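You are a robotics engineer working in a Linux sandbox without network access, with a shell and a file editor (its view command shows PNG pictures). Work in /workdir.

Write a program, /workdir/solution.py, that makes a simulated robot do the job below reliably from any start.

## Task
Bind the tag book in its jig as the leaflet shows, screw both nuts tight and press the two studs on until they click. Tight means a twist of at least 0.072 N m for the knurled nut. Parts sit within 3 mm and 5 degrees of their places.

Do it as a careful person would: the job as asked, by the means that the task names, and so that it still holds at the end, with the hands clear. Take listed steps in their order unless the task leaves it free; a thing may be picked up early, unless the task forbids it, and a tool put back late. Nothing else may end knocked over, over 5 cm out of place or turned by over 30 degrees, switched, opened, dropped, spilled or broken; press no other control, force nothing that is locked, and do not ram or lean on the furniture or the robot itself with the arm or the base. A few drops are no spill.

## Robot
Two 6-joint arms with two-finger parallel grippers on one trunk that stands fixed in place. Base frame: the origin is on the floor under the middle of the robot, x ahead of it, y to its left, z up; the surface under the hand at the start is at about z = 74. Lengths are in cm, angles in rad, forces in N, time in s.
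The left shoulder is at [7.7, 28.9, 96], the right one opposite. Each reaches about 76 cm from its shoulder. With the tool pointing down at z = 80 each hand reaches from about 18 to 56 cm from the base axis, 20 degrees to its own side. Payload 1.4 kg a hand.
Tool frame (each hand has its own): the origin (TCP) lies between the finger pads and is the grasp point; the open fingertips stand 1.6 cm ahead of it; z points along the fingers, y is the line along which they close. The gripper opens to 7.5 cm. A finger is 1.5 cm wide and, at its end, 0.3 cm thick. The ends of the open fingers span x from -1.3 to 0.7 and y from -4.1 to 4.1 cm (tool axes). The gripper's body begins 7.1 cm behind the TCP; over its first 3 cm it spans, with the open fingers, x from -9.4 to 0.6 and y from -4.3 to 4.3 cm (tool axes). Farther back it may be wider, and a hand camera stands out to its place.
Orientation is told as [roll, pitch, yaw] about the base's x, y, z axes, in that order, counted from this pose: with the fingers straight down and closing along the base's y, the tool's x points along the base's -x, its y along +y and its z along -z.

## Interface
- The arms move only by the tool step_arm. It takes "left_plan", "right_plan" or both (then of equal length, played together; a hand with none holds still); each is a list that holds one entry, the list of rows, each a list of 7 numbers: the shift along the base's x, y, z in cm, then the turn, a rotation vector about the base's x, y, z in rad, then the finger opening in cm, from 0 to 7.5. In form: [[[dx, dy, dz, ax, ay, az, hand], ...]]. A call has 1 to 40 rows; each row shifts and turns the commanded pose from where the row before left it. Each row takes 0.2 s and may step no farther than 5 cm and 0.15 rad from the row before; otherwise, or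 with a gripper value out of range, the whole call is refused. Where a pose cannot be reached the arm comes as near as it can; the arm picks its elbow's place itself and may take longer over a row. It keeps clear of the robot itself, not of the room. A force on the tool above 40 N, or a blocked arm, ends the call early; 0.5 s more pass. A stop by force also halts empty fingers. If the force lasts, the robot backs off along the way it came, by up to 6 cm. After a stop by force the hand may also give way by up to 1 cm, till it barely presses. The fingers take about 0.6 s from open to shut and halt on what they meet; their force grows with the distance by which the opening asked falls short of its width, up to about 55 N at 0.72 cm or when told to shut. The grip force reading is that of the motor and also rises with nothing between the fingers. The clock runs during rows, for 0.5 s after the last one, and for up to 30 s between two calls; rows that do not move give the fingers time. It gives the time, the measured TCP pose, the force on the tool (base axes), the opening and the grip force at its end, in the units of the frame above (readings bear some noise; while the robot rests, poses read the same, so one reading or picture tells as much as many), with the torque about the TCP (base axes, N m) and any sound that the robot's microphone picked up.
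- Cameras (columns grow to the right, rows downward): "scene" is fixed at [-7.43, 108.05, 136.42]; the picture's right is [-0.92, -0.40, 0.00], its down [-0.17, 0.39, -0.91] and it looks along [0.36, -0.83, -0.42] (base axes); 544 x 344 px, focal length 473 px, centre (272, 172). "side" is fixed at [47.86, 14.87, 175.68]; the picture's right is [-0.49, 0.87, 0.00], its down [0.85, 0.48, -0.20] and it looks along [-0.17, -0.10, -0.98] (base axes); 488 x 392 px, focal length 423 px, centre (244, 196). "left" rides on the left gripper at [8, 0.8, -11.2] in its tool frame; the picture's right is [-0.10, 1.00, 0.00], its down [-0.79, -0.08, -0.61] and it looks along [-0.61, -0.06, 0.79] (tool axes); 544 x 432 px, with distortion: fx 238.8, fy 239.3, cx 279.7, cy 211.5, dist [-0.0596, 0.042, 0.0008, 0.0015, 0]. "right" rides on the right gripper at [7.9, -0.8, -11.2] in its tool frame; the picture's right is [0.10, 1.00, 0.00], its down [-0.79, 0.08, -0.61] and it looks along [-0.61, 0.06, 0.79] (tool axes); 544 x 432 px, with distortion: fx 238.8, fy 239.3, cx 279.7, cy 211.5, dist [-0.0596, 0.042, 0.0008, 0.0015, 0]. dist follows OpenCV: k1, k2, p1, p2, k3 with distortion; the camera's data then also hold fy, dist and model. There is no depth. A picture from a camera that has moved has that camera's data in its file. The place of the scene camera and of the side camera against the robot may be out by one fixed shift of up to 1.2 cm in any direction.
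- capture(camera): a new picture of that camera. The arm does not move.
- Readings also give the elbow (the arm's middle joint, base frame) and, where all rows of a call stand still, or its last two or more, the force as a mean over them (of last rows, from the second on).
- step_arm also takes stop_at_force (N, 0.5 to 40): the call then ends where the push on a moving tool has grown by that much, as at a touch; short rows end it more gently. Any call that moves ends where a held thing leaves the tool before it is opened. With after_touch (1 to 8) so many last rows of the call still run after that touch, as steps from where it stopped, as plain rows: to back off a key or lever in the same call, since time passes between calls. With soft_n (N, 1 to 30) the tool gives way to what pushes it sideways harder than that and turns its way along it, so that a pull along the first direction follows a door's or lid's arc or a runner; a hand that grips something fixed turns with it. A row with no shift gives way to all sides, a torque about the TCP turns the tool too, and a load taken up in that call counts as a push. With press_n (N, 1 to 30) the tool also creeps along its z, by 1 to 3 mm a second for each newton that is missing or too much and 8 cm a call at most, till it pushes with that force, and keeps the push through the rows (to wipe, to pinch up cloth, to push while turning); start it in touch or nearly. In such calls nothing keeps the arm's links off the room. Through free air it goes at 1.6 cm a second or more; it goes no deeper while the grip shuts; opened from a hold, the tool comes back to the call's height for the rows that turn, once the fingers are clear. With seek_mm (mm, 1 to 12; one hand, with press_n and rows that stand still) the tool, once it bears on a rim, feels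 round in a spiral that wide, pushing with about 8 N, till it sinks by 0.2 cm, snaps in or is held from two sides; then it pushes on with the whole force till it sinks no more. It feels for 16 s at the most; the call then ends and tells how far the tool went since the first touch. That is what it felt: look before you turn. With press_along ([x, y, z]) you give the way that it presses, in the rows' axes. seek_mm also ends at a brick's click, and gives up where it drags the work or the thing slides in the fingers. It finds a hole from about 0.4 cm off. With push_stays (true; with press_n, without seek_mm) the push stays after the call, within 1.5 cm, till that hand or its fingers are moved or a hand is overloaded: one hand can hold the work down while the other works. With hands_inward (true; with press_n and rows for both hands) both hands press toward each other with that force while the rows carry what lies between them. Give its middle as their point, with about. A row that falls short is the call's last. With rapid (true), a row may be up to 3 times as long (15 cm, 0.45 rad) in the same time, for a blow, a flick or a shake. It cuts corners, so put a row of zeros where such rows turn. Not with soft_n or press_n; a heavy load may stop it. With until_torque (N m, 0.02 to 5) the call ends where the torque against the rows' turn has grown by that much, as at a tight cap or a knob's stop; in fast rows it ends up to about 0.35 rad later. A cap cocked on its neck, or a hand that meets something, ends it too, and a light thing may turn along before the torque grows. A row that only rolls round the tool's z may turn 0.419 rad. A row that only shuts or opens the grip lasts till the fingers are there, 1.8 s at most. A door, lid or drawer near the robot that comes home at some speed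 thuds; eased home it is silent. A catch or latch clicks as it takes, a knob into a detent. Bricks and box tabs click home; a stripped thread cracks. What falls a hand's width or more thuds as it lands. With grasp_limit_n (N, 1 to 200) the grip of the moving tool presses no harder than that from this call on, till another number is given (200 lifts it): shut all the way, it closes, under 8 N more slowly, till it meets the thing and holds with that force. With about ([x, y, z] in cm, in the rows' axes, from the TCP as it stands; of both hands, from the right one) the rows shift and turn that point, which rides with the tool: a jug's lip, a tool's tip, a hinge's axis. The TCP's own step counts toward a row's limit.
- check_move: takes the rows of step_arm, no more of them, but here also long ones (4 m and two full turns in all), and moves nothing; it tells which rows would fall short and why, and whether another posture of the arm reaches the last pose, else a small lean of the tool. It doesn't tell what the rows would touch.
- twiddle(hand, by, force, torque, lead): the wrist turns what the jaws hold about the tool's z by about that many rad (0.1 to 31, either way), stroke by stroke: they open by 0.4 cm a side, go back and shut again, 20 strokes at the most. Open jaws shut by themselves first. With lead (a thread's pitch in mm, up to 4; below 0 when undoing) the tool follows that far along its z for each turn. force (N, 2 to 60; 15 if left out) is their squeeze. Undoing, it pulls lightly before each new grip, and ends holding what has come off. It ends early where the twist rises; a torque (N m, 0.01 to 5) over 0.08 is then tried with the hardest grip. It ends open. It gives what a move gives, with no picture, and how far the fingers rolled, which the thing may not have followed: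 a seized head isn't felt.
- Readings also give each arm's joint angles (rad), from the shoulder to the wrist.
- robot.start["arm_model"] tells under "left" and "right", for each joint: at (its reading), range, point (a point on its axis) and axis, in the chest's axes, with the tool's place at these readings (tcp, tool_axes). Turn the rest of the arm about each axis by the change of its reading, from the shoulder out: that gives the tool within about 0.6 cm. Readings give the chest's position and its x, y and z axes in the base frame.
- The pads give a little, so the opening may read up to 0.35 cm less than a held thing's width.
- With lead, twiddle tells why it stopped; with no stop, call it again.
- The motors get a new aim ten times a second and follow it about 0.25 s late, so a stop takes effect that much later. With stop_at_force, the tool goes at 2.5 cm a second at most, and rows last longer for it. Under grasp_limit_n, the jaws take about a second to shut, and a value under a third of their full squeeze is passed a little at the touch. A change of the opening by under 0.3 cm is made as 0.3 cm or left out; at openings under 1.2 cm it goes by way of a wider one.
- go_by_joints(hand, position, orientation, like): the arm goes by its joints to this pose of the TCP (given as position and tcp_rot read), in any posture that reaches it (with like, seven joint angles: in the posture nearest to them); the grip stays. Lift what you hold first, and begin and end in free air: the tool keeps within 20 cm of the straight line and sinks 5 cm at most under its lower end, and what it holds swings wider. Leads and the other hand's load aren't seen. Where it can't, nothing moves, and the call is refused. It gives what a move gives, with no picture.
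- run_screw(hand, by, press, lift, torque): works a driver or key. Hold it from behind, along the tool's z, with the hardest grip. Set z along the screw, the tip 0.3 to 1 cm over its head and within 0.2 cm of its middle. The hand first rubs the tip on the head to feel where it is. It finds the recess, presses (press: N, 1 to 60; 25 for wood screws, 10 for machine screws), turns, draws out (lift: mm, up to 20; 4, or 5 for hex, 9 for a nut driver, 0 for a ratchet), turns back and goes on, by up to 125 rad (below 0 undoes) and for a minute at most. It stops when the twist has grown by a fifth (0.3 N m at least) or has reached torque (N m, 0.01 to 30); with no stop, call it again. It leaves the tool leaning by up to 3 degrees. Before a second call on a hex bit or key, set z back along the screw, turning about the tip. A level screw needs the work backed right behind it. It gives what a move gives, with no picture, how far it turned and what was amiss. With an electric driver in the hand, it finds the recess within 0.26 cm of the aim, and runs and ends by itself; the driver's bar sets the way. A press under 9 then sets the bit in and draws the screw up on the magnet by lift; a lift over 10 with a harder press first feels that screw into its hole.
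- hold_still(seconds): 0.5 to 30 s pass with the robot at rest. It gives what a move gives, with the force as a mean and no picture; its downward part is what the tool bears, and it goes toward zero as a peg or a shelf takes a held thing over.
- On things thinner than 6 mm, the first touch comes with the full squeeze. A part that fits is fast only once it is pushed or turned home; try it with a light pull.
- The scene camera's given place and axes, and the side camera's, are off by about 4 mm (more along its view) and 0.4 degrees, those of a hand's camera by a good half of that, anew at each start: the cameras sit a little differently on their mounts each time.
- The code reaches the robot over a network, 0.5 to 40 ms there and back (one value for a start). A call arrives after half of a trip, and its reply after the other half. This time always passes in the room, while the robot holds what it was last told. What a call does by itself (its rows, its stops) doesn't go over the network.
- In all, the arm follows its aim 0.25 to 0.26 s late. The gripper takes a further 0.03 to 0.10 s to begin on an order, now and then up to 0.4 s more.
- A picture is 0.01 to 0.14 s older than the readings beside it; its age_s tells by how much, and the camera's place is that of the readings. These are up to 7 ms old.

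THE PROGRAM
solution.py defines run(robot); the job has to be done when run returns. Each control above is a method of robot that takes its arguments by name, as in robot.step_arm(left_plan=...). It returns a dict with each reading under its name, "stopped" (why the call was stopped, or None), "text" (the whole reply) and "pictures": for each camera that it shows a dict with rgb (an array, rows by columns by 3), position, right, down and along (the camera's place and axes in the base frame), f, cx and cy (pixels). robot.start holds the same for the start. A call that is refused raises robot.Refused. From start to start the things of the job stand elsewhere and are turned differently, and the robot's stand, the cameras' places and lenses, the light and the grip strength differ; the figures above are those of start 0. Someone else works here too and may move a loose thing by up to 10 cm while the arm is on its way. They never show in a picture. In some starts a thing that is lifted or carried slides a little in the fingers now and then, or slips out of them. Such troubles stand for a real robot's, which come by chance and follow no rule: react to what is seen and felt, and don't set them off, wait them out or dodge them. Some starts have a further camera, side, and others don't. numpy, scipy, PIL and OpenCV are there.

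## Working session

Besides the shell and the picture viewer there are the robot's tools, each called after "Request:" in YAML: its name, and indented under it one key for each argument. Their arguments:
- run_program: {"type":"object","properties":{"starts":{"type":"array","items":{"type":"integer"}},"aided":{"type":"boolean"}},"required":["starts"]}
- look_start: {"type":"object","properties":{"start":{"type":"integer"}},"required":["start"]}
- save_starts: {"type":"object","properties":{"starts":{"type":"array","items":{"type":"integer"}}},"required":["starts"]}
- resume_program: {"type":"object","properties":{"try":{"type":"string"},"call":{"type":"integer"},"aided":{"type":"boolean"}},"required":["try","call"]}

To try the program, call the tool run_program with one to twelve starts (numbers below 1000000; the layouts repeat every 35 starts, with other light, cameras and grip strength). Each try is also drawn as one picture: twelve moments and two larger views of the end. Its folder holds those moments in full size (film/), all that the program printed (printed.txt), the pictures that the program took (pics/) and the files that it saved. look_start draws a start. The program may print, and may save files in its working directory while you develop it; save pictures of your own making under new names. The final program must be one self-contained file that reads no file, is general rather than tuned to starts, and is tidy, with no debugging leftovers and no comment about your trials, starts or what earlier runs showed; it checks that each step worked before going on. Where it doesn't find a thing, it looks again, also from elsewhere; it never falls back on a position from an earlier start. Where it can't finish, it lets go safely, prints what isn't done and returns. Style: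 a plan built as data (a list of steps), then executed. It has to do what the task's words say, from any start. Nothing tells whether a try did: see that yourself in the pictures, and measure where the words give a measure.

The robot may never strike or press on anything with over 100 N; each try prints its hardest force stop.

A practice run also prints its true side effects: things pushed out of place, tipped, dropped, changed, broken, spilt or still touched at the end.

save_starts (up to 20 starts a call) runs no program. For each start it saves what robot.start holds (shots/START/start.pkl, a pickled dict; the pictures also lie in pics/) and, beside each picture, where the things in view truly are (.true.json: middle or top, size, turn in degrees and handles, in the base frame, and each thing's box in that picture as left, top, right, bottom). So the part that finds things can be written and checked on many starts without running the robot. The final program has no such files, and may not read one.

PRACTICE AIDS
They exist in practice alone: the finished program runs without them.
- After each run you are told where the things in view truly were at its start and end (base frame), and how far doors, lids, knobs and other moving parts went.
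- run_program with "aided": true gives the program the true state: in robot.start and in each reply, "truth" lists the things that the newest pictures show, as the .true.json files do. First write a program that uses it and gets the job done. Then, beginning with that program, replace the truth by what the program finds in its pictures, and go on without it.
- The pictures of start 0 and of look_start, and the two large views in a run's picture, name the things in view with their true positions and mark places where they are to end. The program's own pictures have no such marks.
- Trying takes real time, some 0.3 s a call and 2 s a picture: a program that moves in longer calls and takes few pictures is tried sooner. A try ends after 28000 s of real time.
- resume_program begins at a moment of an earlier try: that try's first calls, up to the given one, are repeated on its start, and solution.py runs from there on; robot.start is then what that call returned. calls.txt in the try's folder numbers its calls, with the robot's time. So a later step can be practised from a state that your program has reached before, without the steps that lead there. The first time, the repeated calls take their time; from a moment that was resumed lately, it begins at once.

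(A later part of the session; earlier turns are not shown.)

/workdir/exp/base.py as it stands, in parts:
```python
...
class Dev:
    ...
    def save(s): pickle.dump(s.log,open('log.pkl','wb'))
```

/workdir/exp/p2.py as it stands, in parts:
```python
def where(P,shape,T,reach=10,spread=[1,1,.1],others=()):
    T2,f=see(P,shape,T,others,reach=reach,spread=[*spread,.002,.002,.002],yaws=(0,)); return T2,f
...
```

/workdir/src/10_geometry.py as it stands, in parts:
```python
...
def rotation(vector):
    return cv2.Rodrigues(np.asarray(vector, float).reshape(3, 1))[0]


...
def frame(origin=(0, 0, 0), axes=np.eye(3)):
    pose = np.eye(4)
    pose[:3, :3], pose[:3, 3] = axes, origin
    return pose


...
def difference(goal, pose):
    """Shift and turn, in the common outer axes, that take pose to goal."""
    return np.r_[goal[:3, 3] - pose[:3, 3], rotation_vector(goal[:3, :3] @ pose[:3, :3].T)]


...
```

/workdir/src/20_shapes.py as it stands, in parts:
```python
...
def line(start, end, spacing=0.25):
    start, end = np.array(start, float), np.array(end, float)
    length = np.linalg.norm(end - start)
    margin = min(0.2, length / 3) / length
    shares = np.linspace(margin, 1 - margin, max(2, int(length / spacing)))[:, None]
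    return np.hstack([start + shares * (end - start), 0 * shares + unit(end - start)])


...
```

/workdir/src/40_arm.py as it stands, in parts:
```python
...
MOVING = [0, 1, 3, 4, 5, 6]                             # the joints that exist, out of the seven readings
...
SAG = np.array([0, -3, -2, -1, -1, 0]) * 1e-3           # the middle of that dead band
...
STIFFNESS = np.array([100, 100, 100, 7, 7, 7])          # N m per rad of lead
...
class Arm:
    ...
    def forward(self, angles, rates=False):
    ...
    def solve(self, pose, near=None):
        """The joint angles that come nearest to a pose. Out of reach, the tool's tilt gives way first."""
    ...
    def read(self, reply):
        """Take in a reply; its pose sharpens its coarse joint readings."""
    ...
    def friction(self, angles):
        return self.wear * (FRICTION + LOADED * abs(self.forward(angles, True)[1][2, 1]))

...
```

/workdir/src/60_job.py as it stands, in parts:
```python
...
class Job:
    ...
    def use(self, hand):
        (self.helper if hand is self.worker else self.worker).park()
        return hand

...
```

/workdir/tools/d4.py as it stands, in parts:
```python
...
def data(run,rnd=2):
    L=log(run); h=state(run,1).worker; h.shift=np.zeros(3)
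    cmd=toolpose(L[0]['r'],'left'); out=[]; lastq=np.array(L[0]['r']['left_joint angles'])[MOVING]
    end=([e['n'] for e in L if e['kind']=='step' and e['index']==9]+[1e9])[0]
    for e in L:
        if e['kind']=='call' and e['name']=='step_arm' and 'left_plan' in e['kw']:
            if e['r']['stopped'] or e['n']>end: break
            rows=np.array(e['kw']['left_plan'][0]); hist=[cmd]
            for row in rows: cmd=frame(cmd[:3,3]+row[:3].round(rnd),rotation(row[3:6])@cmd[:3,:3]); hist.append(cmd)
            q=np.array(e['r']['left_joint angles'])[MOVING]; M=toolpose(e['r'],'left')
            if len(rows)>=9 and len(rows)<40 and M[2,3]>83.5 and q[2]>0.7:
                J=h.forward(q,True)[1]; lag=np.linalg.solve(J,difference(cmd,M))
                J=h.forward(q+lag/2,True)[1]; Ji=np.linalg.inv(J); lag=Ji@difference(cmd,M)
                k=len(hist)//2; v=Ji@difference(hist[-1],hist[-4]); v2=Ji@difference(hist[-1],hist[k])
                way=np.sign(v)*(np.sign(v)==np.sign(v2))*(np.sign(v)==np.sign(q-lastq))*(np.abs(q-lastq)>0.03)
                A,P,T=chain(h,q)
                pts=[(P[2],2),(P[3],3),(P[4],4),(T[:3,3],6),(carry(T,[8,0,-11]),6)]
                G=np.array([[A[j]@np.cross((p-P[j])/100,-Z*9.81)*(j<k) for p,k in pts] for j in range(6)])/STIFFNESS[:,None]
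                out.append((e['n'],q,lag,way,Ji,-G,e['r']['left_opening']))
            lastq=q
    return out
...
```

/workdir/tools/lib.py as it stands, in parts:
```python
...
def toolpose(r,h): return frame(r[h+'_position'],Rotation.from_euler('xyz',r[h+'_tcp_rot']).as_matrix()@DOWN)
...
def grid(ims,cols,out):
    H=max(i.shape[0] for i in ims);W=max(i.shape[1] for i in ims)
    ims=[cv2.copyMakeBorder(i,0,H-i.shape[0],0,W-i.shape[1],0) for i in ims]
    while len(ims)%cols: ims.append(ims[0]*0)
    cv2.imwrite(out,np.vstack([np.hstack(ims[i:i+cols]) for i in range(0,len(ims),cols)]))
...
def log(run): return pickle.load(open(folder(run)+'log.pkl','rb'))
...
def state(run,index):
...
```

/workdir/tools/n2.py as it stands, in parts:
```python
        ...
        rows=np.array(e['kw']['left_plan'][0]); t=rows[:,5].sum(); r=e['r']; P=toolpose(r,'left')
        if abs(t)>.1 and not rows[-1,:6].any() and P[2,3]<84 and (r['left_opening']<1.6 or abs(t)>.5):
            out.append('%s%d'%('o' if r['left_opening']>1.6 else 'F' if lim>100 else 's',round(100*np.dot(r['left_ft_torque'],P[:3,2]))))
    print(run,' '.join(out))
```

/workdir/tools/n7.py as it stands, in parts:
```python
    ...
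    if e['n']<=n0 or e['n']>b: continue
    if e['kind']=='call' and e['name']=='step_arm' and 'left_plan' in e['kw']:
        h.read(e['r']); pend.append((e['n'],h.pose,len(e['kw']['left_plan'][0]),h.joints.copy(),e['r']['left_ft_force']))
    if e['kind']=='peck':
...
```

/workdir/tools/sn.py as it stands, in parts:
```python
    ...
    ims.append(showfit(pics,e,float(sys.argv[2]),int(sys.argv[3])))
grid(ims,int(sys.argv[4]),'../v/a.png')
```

View /workdir/v/b.png

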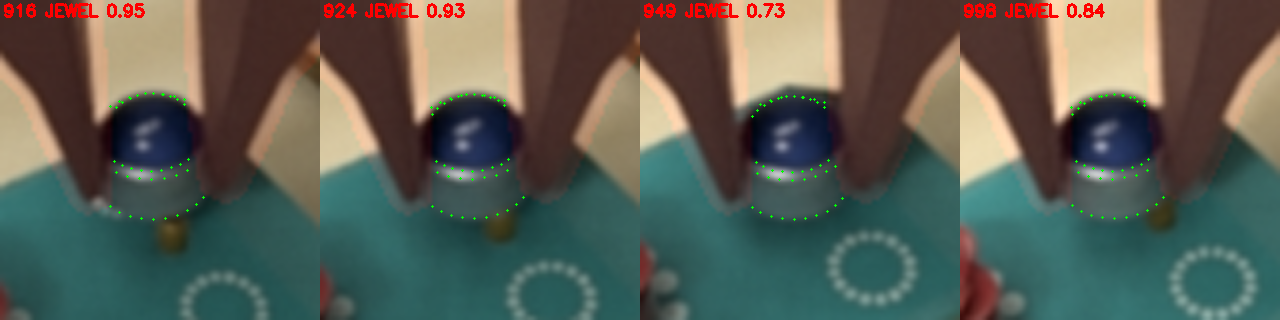

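```bash
cd /workdir/tools; cat > n8.py <<'E'
from lib import *
# residual lead (aim - joints - model) at the ends of long free moves, median per plan step; mrad
np.set_printoptions(precision=0)
for run in sys.argv[1:]:
    L=log(run); h=state(run,1).worker; h.shift=np.zeros(3); h.wear=np.ones(6); cmd=toolpose(L[0]['r'],'left'); lastq=np.array(L[0]['r']['left_joint angles'])[MOVING]; R={}; step=0
    for e in L:
        if e['kind']=='step': step=e['index']
        if e['kind']=='call' and e['name']=='step_arm' and 'left_plan' in e['kw']:
            rows=np.array(e['kw']['left_plan'][0]); hist=[cmd]
            for row in rows: cmd=frame(cmd[:3,3]+row[:3],rotation(row[3:6])@cmd[:3,:3]); hist.append(cmd)
            q=np.array(e['r']['left_joint angles'])[MOVING]; M=toolpose(e['r'],'left')
            if e['r']['stopped']: cmd=M
            elif 6<=len(rows)<40 and not rows[-1,:6].any() and (M[2,3]>82.5 or e['r']['left_opening']>2.9):
                J=h.forward(q,True)[1]; lag=np.linalg.solve(J,difference(cmd,M)); Ji=np.linalg.inv(h.forward(q+lag/2,True)[1]); lag=Ji@difference(cmd,M)
                v=Ji@difference(hist[-1],hist[-5]); v2=Ji@difference(hist[-1],hist[len(hist)//2]); way=np.sign(v)*(np.sign(v)==np.sign(v2))*(np.sign(v)==np.sign(q-lastq))*(np.abs(q-lastq)>0.03)
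                R.setdefault(step,[]).append(np.where(way,lag-SAG-way*h.friction(q),np.nan))
            lastq=q
    print(run,' '.join('%d:%s'%(k,str(np.nan_to_num(np.nanmedian(v,0)*1e3).round().astype(int).tolist()).replace(' ','')) for k,v in R.items()))
E
python3 n8.py 029:54 029:48 029:62 2>/dev/null
```

```text
029:54 0:[-1,-2,3,2,0,-3] 1:[-1,-1,1,1,1,-3] 2:[0,-6,7,3,0,0] 3:[0,3,-4,1,-1,2] 4:[-2,0,0,0,-1,-1] 5:[-1,3,-3,3,0,-2] 6:[1,-2,2,-3,0,3] 7:[1,1,2,0,0,1] 8:[-1,3,-7,4,-2,-1] 9:[-2,-17,30,-22,-6,2] 10:[-3,-19,35,-33,-10,-6] 11:[-7,-10,18,-9,-31,-10] 12:[-11,-2,1,1,-26,-20]
029:48 0:[1,0,-1,1,1,0] 1:[0,-2,2,-6,6,-3] 2:[0,-3,7,-8,-2,-2] 3:[2,-3,3,-6,-5,4] 4:[3,-3,6,-6,4,3] 5:[-3,-3,3,-4,-1,-2] 6:[0,-8,6,-5,-2,5] 7:[-1,-1,3,-5,3,-1] 8:[7,-2,3,-2,3,5] 9:[1,-1,-4,1,3,13] 10:[7,-3,10,-17,13,17] 11:[7,-18,35,-33,7,14] 12:[4,-13,27,-32,18,8] 13:[2,-18,11,0,-4,7]
029:62 0:[0,0,-7,5,0,0] 1:[2,-1,-2,1,0,1] 2:[1,2,-2,5,0,0] 3:[-4,5,-14,11,-6,-5] 4:[-3,5,-14,11,-2,-3] 5:[2,0,-1,-1,-3,0] 6:[0,0,-6,4,-4,1] 7:[3,3,-4,5,-1,-1] 8:[0,0,-5,5,-1,2] 9:[-1,6,-12,11,8,12] 10:[2,-3,28,-7,14,7] 11:[3,-1,-1,0,10,2]
```

```bash
cd /workdir/tools; cat > n9.py <<'E'
from lib import *
import matplotlib; matplotlib.use('Agg'); import matplotlib.pyplot as plt
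fig,ax=plt.subplots(3,len(sys.argv)-1,figsize=(6*(len(sys.argv)-1),8),squeeze=False)
for c,run in enumerate(sys.argv[1:]):
    L=log(run); h=state(run,1).worker; h.shift=np.zeros(3); cmd=toolpose(L[0]['r'],'left'); D=[]
    for e in L:
        if e['kind']=='call' and e['name']=='step_arm' and 'left_plan' in e['kw']:
            rows=np.array(e['kw']['left_plan'][0])
            for row in rows: cmd=frame(cmd[:3,3]+row[:3],rotation(row[3:6])@cmd[:3,:3])
            r=e['r']; q=np.array(r['left_joint angles'])[MOVING]; M=toolpose(r,'left')
            if r['stopped']: cmd=M; continue
            if rows[-1,:6].any(): continue
            J=h.forward(q,True)[1]; lag=np.linalg.solve(J,difference(cmd,M)); lag=np.linalg.solve(h.forward(q+lag/2,True)[1],difference(cmd,M))
            tau=(J*np.array([.01]*3+[1]*3)[:,None]).T@np.r_[r['left_ft_force'],r['left_ft_torque']]
            D.append(np.r_[e['n'],lag,-tau/STIFFNESS,J@(lag+tau/STIFFNESS),q+lag])
    D=np.array(D); np.save('/tmp/d%d.npy'%c,D); m=D[:,0]<300
    print(run,[(round(np.polyfit(D[m,7+j],D[m,1+j],1)[0],2),round(np.corrcoef(D[m,7+j],D[m,1+j])[0,1],2)) for j in range(6)])
    for j in range(3): ax[0,c].plot(D[:,0],D[:,13+j]*10,'.',ms=2); ax[1,c].plot(D[:,0],D[:,16+j]*1e3,'.',ms=2)
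    for j in (2,3,4,5): ax[2,c].plot(D[:,0],D[:,19+j],'.',ms=2)
    ax[0,c].set_ylim(-20,20); ax[1,c].set_ylim(-60,60); [a.grid() for a in ax[:,c]]
plt.tight_layout(); plt.savefig('../v/a.png',dpi=80)
E
python3 n9.py 029:54 029:48; grep -v "^$" ../runs/029_start54/calls.txt | sed -n '600,603p' | cut -c1-250
```

```text
600 1048.8 s step_arm
601 1054.7 s step_arm
602 1056.1 s step_arm
603 1062.0 s step_armTraceback (most recent call last):
  File "/workdir/tools/n9.py", line 2, in <module>
    import matplotlib; matplotlib.use('Agg'); import matplotlib.pyplot as plt
    ^^^^^^^^^^^^^^^^^
ModuleNotFoundError: No module named 'matplotlib'
```

```bash
cd /workdir/tools; cat > plot.py <<'E'
import cv2,numpy as np
COL=[(0,0,255),(0,160,0),(255,0,0),(0,160,200),(200,0,200),(0,0,0)]
def plot(x,Y,lo,hi,W=600,H=230,title=''):
    im=np.full((H,W,3),255,np.uint8); x=np.asarray(x,float); u=((x-x.min())/np.ptp(x)*(W-10)+5).astype(int)
    for g in np.linspace(lo,hi,5): v=int((hi-g)/(hi-lo)*(H-1)); cv2.line(im,(0,v),(W,v),(210,210,210)); cv2.putText(im,'%g'%g,(0,min(max(v,10),H-2)),0,.35,(0,0,0))
    for g in np.linspace(x.min(),x.max(),7)[1:-1]: v=int((g-x.min())/np.ptp(x)*(W-10)+5); cv2.line(im,(v,0),(v,H),(230,230,230)); cv2.putText(im,'%.4g'%g,(v,H-2),0,.35,(0,0,0))
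    for y,c in zip(np.atleast_2d(Y),COL):
        for a,b in zip(u,y):
            if np.isfinite(b): cv2.circle(im,(int(a),int(np.clip((hi-b)/(hi-lo),0,1)*(H-1))),1,c,-1)
    cv2.putText(im,title,(40,12),0,.45,(0,0,0)); return im
E
python3 - <<'E'
s=open('n9.py').read()
s=s.replace("import matplotlib; matplotlib.use('Agg'); import matplotlib.pyplot as plt","from plot import plot").replace("fig,ax=plt.subplots(3,len(sys.argv)-1,figsize=(6*(len(sys.argv)-1),8),squeeze=False)","ims=[]")
s=s[:s.index("    for j in range(3): ax")]+"    ims.append(np.vstack([plot(D[:,0],D[:,13:16].T*10,-20,20,title=run+' shift mm'),plot(D[:,0],D[:,16:19].T*1e3,-60,60,title='turn mrad'),plot(D[:,0],D[:,21:25].T,-2.2,3.2,title='aims 2..5')]))\ngrid(ims,len(ims),'../v/a.png')\n"
open('n9.py','w').write(s)
E
python3 n9.py 029:54 029:48
```

```text
029:54 [(np.float64(0.83), np.float64(0.65)), (np.float64(0.78), np.float64(0.41)), (np.float64(0.47), np.float64(0.59)), (np.float64(-0.01), np.float64(-0.07)), (np.float64(0.02), np.float64(0.04)), (np.float64(0.07), np.float64(0.21))]
029:48 [(np.float64(0.82), np.float64(0.56)), (np.float64(0.82), np.float64(0.39)), (np.float64(0.6), np.float64(0.68)), (np.float64(0.0), np.float64(0.05)), (np.float64(-0.01), np.float64(-0.03)), (np.float64(0.16), np.float64(0.37))]
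```

View /workdir/v/a.png

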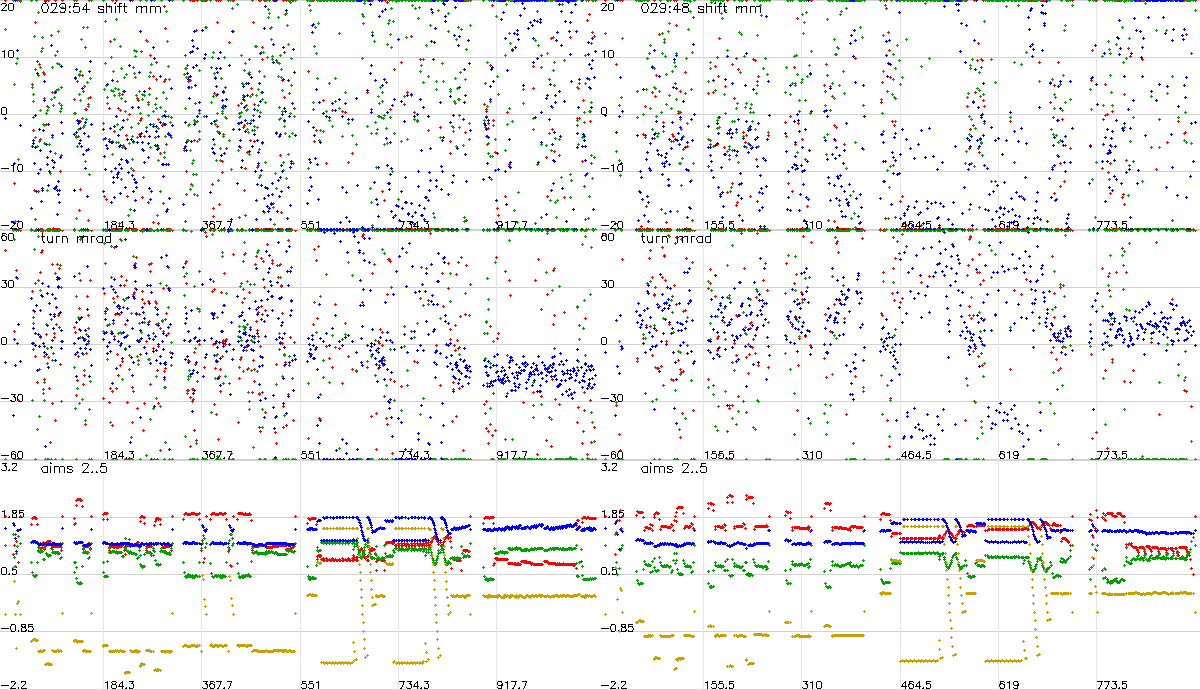

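```bash
cd /workdir; wc -l src/*.py; cat src/00_head.py src/10_geometry.py src/40_arm.py
```

```text
    8 src/00_head.py
   72 src/10_geometry.py
  172 src/20_shapes.py
   64 src/25_kinds.py
  216 src/30_picture.py
  240 src/40_arm.py
   38 src/45_grasps.py
  276 src/50_hand.py
  419 src/60_job.py
 1505 total
"""Bind the tag book."""
from functools import partial
from itertools import takewhile

import cv2
import numpy as np
from scipy.optimize import least_squares
from scipy.spatial.transform import Rotation


# ---------------------------------------------------------------- geometry

X, Y, Z = np.eye(3)
DOWN = np.diag([-1.0, 1.0, -1.0])       # tool axes with the fingers straight down


def rotation(vector):
    return cv2.Rodrigues(np.asarray(vector, float).reshape(3, 1))[0]


def rotation_vector(matrix):
    return Rotation.from_matrix(matrix).as_rotvec()


def frame(origin=(0, 0, 0), axes=np.eye(3)):
    pose = np.eye(4)
    pose[:3, :3], pose[:3, 3] = axes, origin
    return pose


def upright(origin, yaw=0.0):
    return frame(origin, rotation(yaw * Z))


def inverse(pose):
    return frame(-pose[:3, :3].T @ pose[:3, 3], pose[:3, :3].T)


def carry(pose, points):
    return np.asarray(points, float) @ pose[:3, :3].T + pose[:3, 3]


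def nudge(twist):
    """The small motion for a twist (shift, then rotation vector)."""
    return frame(twist[:3], rotation(twist[3:]))


def twist_of(pose):
    return np.r_[pose[:3, 3], rotation_vector(pose[:3, :3])]


def shifted(pose, by):
    return frame(pose[:3, 3] + by, pose[:3, :3])


def difference(goal, pose):
    """Shift and turn, in the common outer axes, that take pose to goal."""
    return np.r_[goal[:3, 3] - pose[:3, 3], rotation_vector(goal[:3, :3] @ pose[:3, :3].T)]


def between(first, second, share):
    step = share * difference(second, first)
    return frame(first[:3, 3] + step[:3], rotation(step[3:]) @ first[:3, :3])


def yaw_of(pose):
    return np.arctan2(pose[1, 0] - pose[0, 1], pose[0, 0] + pose[1, 1])


def lean_of(pose):
    return np.arccos(np.clip(pose[2, 2], -1, 1))


def unit(vectors):
    return vectors / (np.linalg.norm(vectors, axis=-1, keepdims=True) + 1e-12)


def attitude(yaw, tilt):
    """Tool axes: tilted about the closing line (positive raises the camera), then turned about the vertical."""
    return rotation(yaw * Z) @ rotation(tilt * Y) @ DOWN


# ---------------------------------------------------------------- arms

MOVING = [0, 1, 3, 4, 5, 6]                             # the joints that exist, out of the seven readings
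FRICTION = np.array([6, 3.3, 13, 10, 12, 9]) * 1e-3     # how far its aim must lead a joint to move it
LOADED = np.array([0, 0.49, 0, 0, 0, 0]) * 1e-3         # and how much farther for each cm that the arm is stretched
SAG = np.array([0, -3, -2, -1, -1, 0]) * 1e-3           # the middle of that dead band
BACKLASH = np.array([27, 5, 0, 0, 5, 10]) * 1e-4        # how far a link trails its motor
SPARE = np.array([0.1, 0.1, 0.2, 0.09, 0.1, 0.07])      # kept free at the ends of each joint's range
STRAIGHT_ELBOW = 0.5                                    # beyond this the arm's own steering is unsteady
STIFFNESS = np.array([100, 100, 100, 7, 7, 7])          # N m per rad of lead
FINEST = np.array([1, 1, 1, 1, 1.2, 3]) * 1e-3          # smaller turns are left out
WRIST, LIFT_AND_WRIST = [3, 4, 5], [1, 3, 4, 5]
LIFT = np.eye(6)[1]                                     # a turn of the shoulder that lowers the tool
OPEN = 7.5


class Interrupted(Exception):
    """A move ended early, or what was expected is not there."""


class Arm:
    """One arm, steered joint by joint so that friction and the errors of its readings can be allowed for."""

    def __init__(self, robot, side):
        self.robot, self.side = robot, side
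        model = robot.start["arm_model"][side]
        chest = frame(robot.start["chest position"], np.array(robot.start["chest axes"]).T)
        self.zero, self.limits = np.array(model["at"])[MOVING], np.array(model["range"])[MOVING].T
        self.limits[0, 2] = STRAIGHT_ELBOW
        self.points = carry(chest, np.array(model["point"])[MOVING])
        self.axes = unit(np.array(model["axis"])[MOVING] @ chest[:3, :3].T)
        self.rest = chest @ frame(model["tcp"], Rotation.from_matrix(np.array(model["tool_axes"]).T).as_matrix())
        self.offsets = np.zeros(6)                          # true joint angles less their readings
        self.shift = np.zeros(3)                            # what is then left of the error in the tool's place
        self.links = np.array(robot.start[side + "_joint angles"])[MOVING]      # the readings, less backlash
        self.wear = np.ones(6)                              # each joint's friction as a share of the usual
        self.clicks = 0
        self.read(robot.start)
        self.aim, self.grip = self.joints.copy(), OPEN
        self.owed = np.zeros(6)                             # the robot takes rows in whole tenths of a millimetre
        self.rubbing = 0.8                                  # N

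    def forward(self, angles, rates=False):
        link, axes, points = frame(self.shift), [], []
        for axis, point, angle in zip(self.axes, self.points, angles - self.zero):
            axes.append(link[:3, :3] @ axis)
            points.append(carry(link, point))
            turn = rotation(angle * axis)
            link = link @ frame(point - turn @ point, turn)
        pose = link @ self.rest
        return (pose, np.vstack([np.cross(axes, pose[:3, 3] - points).T, np.transpose(axes)])) if rates else pose

    def solve(self, pose, near=None):
        """The joint angles that come nearest to a pose. Out of reach, the tool's tilt gives way first."""
        angles = np.array([self.zero[0], 0.8, 1.2, 1.0, 1.57, 0.0] if near is None else near)
        least, greatest = self.limits + self.offsets + np.outer([1, -1], SPARE / 2)
        weights = np.array([1, 1, 1, 7, 7, 7])
        for _ in range(50):
            reached, rates = self.forward(angles, True)
            error, rates = difference(pose, reached) * weights, rates * weights[:, None]
            rates = rates * np.where(rates.T @ error > 0, angles < greatest, angles > least)
            step = np.linalg.solve(rates.T @ rates + (0.05 + 12 * np.linalg.norm(error)) * np.eye(6), rates.T @ error)
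            angles = np.clip(angles + step, least, greatest)
            if np.abs(step).max() < 1e-4:
                break
        return angles

    def room(self, *poses):
        """The least angle that any joint has to spare at these poses; under -0.1 the tool falls short of one."""
        least, angles = np.inf, None
        for pose in poses:
            angles = self.solve(pose, angles)
            read, miss = angles - self.offsets, np.linalg.norm(difference(pose, self.forward(angles)))
            spare = np.minimum(read - self.limits[0], self.limits[1] - read) - SPARE
            least = min(least, spare.min() if miss < 0.005 else -0.1 - miss)
        return least

    def read(self, reply):
        """Take in a reply; its pose sharpens its coarse joint readings."""
        pose = frame(reply[self.side + "_position"] + self.shift,
                     Rotation.from_euler("xyz", reply[self.side + "_tcp_rot"]).as_matrix() @ DOWN)
        coarse = np.array(reply[self.side + "_joint angles"])[MOVING]
        reached, rates = self.forward(coarse, True)
        weights = np.array([0.1, 0.1, 0.1, 1, 1, 1])
        rates, error = rates * weights[:, None], difference(pose, reached) * weights
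        self.joints = coarse + np.linalg.solve(rates.T @ rates + np.eye(6), rates.T @ error)
        self.links = np.clip(self.links, self.joints - BACKLASH, self.joints + BACKLASH)
        self.reply, self.opening = reply, reply[self.side + "_opening"]
        self.clicks += any(sound in str(reply.get("heard")) for sound in ("snap", "click"))

    @property
    def angles(self):
        return self.links + self.offsets

    @property
    def pose(self):
        return self.forward(self.angles)

    @property
    def twist(self):
        """The torque with which the wrist turns the tool clockwise."""
        return -self.pose[:3, 2] @ self.reply[self.side + "_ft_torque"]

    def friction(self, angles):
        return self.wear * (FRICTION + LOADED * abs(self.forward(angles, True)[1][2, 1]))

    def send(self, aims, grip=None, still=1, **options):
        """Command these motor angles one row after the other."""
        self.grip = self.grip if grip is None else grip
        poses, rows = [self.forward(aim) for aim in [self.aim, *aims]], []
        for before, after in zip(poses, poses[1:]):
            step = difference(after, before) + self.owed
            count = int(max(np.linalg.norm(step[:3]) / 4.9, np.linalg.norm(step[3:]) / 0.147)) + 1
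            row = np.r_[(step[:3] / count).round(2), (step[3:] / count).round(4)]
            self.owed = step - count * row
            rows += [[*row.tolist(), self.grip]] * count
        rows += [[0, 0, 0, 0, 0, 0, self.grip]] * still
        self.aim = aims[-1] if len(aims) else self.aim
        for first in range(0, len(rows), 40):
            self.read(self.robot.step_arm(**{self.side + "_plan": [rows[first:first + 40]]}, **options))
            if self.reply["stopped"]:
                self.aim, self.owed = self.joints, np.zeros(6)
                raise Interrupted(f"the {self.side} arm stopped: {self.reply['stopped']}")

    def follow(self, path, grip=None, still=1, free=True, push=0.0, **options):
        """Lead the joints through these true angles. A long move in free air also teaches their friction."""
        began, way, aims = self.joints, np.zeros(6), []
        last = self.angles
        for angles in path:
            moves = np.abs(angles - last) > 4e-4
            way, last = np.where(moves, np.sign(angles - last), way), np.where(moves, angles, last)
            lead = SAG + way * (self.friction(angles) + BACKLASH) + self.leads_for(-push * Z, angles)
            aims.append(np.where(way, angles - self.offsets + lead, self.aim))
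        self.send(aims, grip, still, **options)
        shown = self.wear * (self.aim - self.joints - SAG) * way / self.friction(self.angles)
        self.wear += 0.08 * (np.clip(shown, 0.5, 1.5) - self.wear) * (way * (self.joints - began) > 0.02) * free

    def reach(self, pose, near=None):
        angles = self.solve(pose, near)
        if np.linalg.norm(difference(pose, self.forward(angles))[:3]) > 2:
            raise Interrupted(f"the {self.side} arm cannot reach {pose[:3, 3].round()}")
        return angles

    def shares(self, pose, turn, speed):
        """Shares of the way for each row of a move that starts and ends gently."""
        distance = np.linalg.norm(pose[:3, 3] - self.pose[:3, 3])
        count = int(1.5 * max(distance / speed, turn / 0.13)) + 2
        return (1 - np.cos(np.linspace(0, np.pi, count + 1)[1:])) / 2

    def slide(self, pose, speed=1.5, **options):
        """Move the tool along a straight line."""
        began, path = self.pose, [self.angles]
        for share in self.shares(pose, np.linalg.norm(difference(pose, began)[3:]), speed):
            path.append(self.reach(between(began, pose, share), path[-1]))
        self.follow(path[1:], **options)

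    def swing(self, pose, speed=4.0, **options):
        """Move far by the joints, while the tool's height changes evenly."""
        first, last, path = self.angles, self.reach(pose), []
        low, high = self.pose[2, 3], pose[2, 3]
        for share in self.shares(pose, np.abs(last - first).max(), speed):
            angles = first + share * (last - first)
            passed = self.forward(angles)
            path.append(self.solve(shifted(passed, (low + share * (high - low) - passed[2, 3]) * Z), angles))
        self.follow(path, **options)

    def fine_steps(self, pose, joints, height):
        """The turns of these joints that best take the tool to a pose; its tilt gives way."""
        weights = np.array([1, 1, height, 0.5, 0.5, 5])
        reached, rates = self.forward(self.angles, True)
        steps = np.zeros(6)
        steps[joints] = np.linalg.lstsq((rates * weights[:, None])[:, joints], difference(pose, reached) * weights,
                                        rcond=None)[0]
        return steps

    def step_by(self, steps):
        """One short step of the joints. Each is first loaded almost to where it starts to move."""
        steps = steps * (np.abs(steps) > FINEST)
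        way = np.sign(steps)
        loaded = (self.aim - self.joints - SAG) * way
        primed = self.aim + way * np.maximum(0, 0.8 * self.friction(self.angles) - loaded)
        self.send([(self.aim + primed) / 2, primed, primed + 0.4 * steps, primed + 0.8 * steps], still=2)

    def settle(self, pose, within=0.05, height=0.1, tries=8):
        """Creep up on a pose with the joints that move most finely."""
        for _ in range(tries):
            error = difference(pose, self.pose)
            level = abs(error[2]) < height
            if level and np.linalg.norm(error[[0, 1, 5]] * [1, 1, 4]) < within:
                return
            self.step_by(self.fine_steps(pose, WRIST, 0) if level else self.fine_steps(pose, LIFT_AND_WRIST, 0.5))

    def leads_for(self, force, angles):
        """How far their aims must lead the joints for the tool to push with this force."""
        return self.forward(angles, True)[1][:3].T @ force / 100 / STIFFNESS

    def bearing(self, pose, push):
        """Aims that press straight down with this push and draw the wrist toward the line through the pose."""
        lead = SAG + LIFT * self.friction(self.angles) + self.leads_for(-push * Z, self.angles)
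        return self.joints + lead + self.fine_steps(pose, WRIST, 0)

    def bear(self, pose, push):
        aim = self.bearing(pose, push)
        self.send([(self.aim + aim) / 2, aim], still=2)

    def rub(self, pose, heading, push):
        """Bear down and rub once to and fro across the line through the pose; adapts the force to the swing."""
        middle, way = self.bearing(pose, push), np.array([np.cos(heading), np.sin(heading), 0])
        stroke = self.leads_for(self.rubbing * way, self.angles) * [0, 0, 0, 1, 1, 1]
        stroke += self.friction(self.angles) * np.tanh(stroke / 0.007)
        self.send([middle + share * stroke for share in (0.5, 1, 1, 0, -0.5, -1, -1, 0)])
        swing = difference(pose, self.pose)[:3] @ way
        self.rubbing = np.clip(self.rubbing + 1.2 * (0.15 - max(swing, 0)), 0.3, 2)

    def relax(self):
        """Take the load off all joints."""
        self.send([self.joints + SAG], still=0)

    def landing(self, height):
        """Where the tool comes to this height if the lifting joint alone moves."""
        reached, rates = self.forward(self.angles, True)
        return self.forward(self.angles + LIFT * (height - reached[2, 3]) / rates[2, 1])

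    def take_aim(self, pose, within=0.035, tries=10):
        """Turn the wrist till the lifting joint alone would land the tool on a pose. Gives the miss that is left."""
        for left in range(tries, -1, -1):
            miss = np.linalg.norm(difference(pose, self.landing(pose[2, 3]))[[0, 1, 5]] * [1, 1, 2])
            if miss < within * (2 - left / tries) or not left:
                return miss
            self.step_by(self.fine_steps(pose, LIFT_AND_WRIST, 1) * [0, 0, 0, 1, 1, 1])

    def hoist(self, height):
        """Raise or lower the tool by the lifting joint alone; the other joints rest on their friction."""
        reached, rates = self.forward(self.angles, True)
        step = (height - reached[2, 3]) / rates[2, 1]
        loaded = self.joints + SAG + LIFT * np.sign(step) * self.friction(self.angles)
        shares = np.linspace(0, 1, 2 + int(abs(step) / 0.003))
        self.send([loaded + LIFT * share * step for share in shares], still=2)
```

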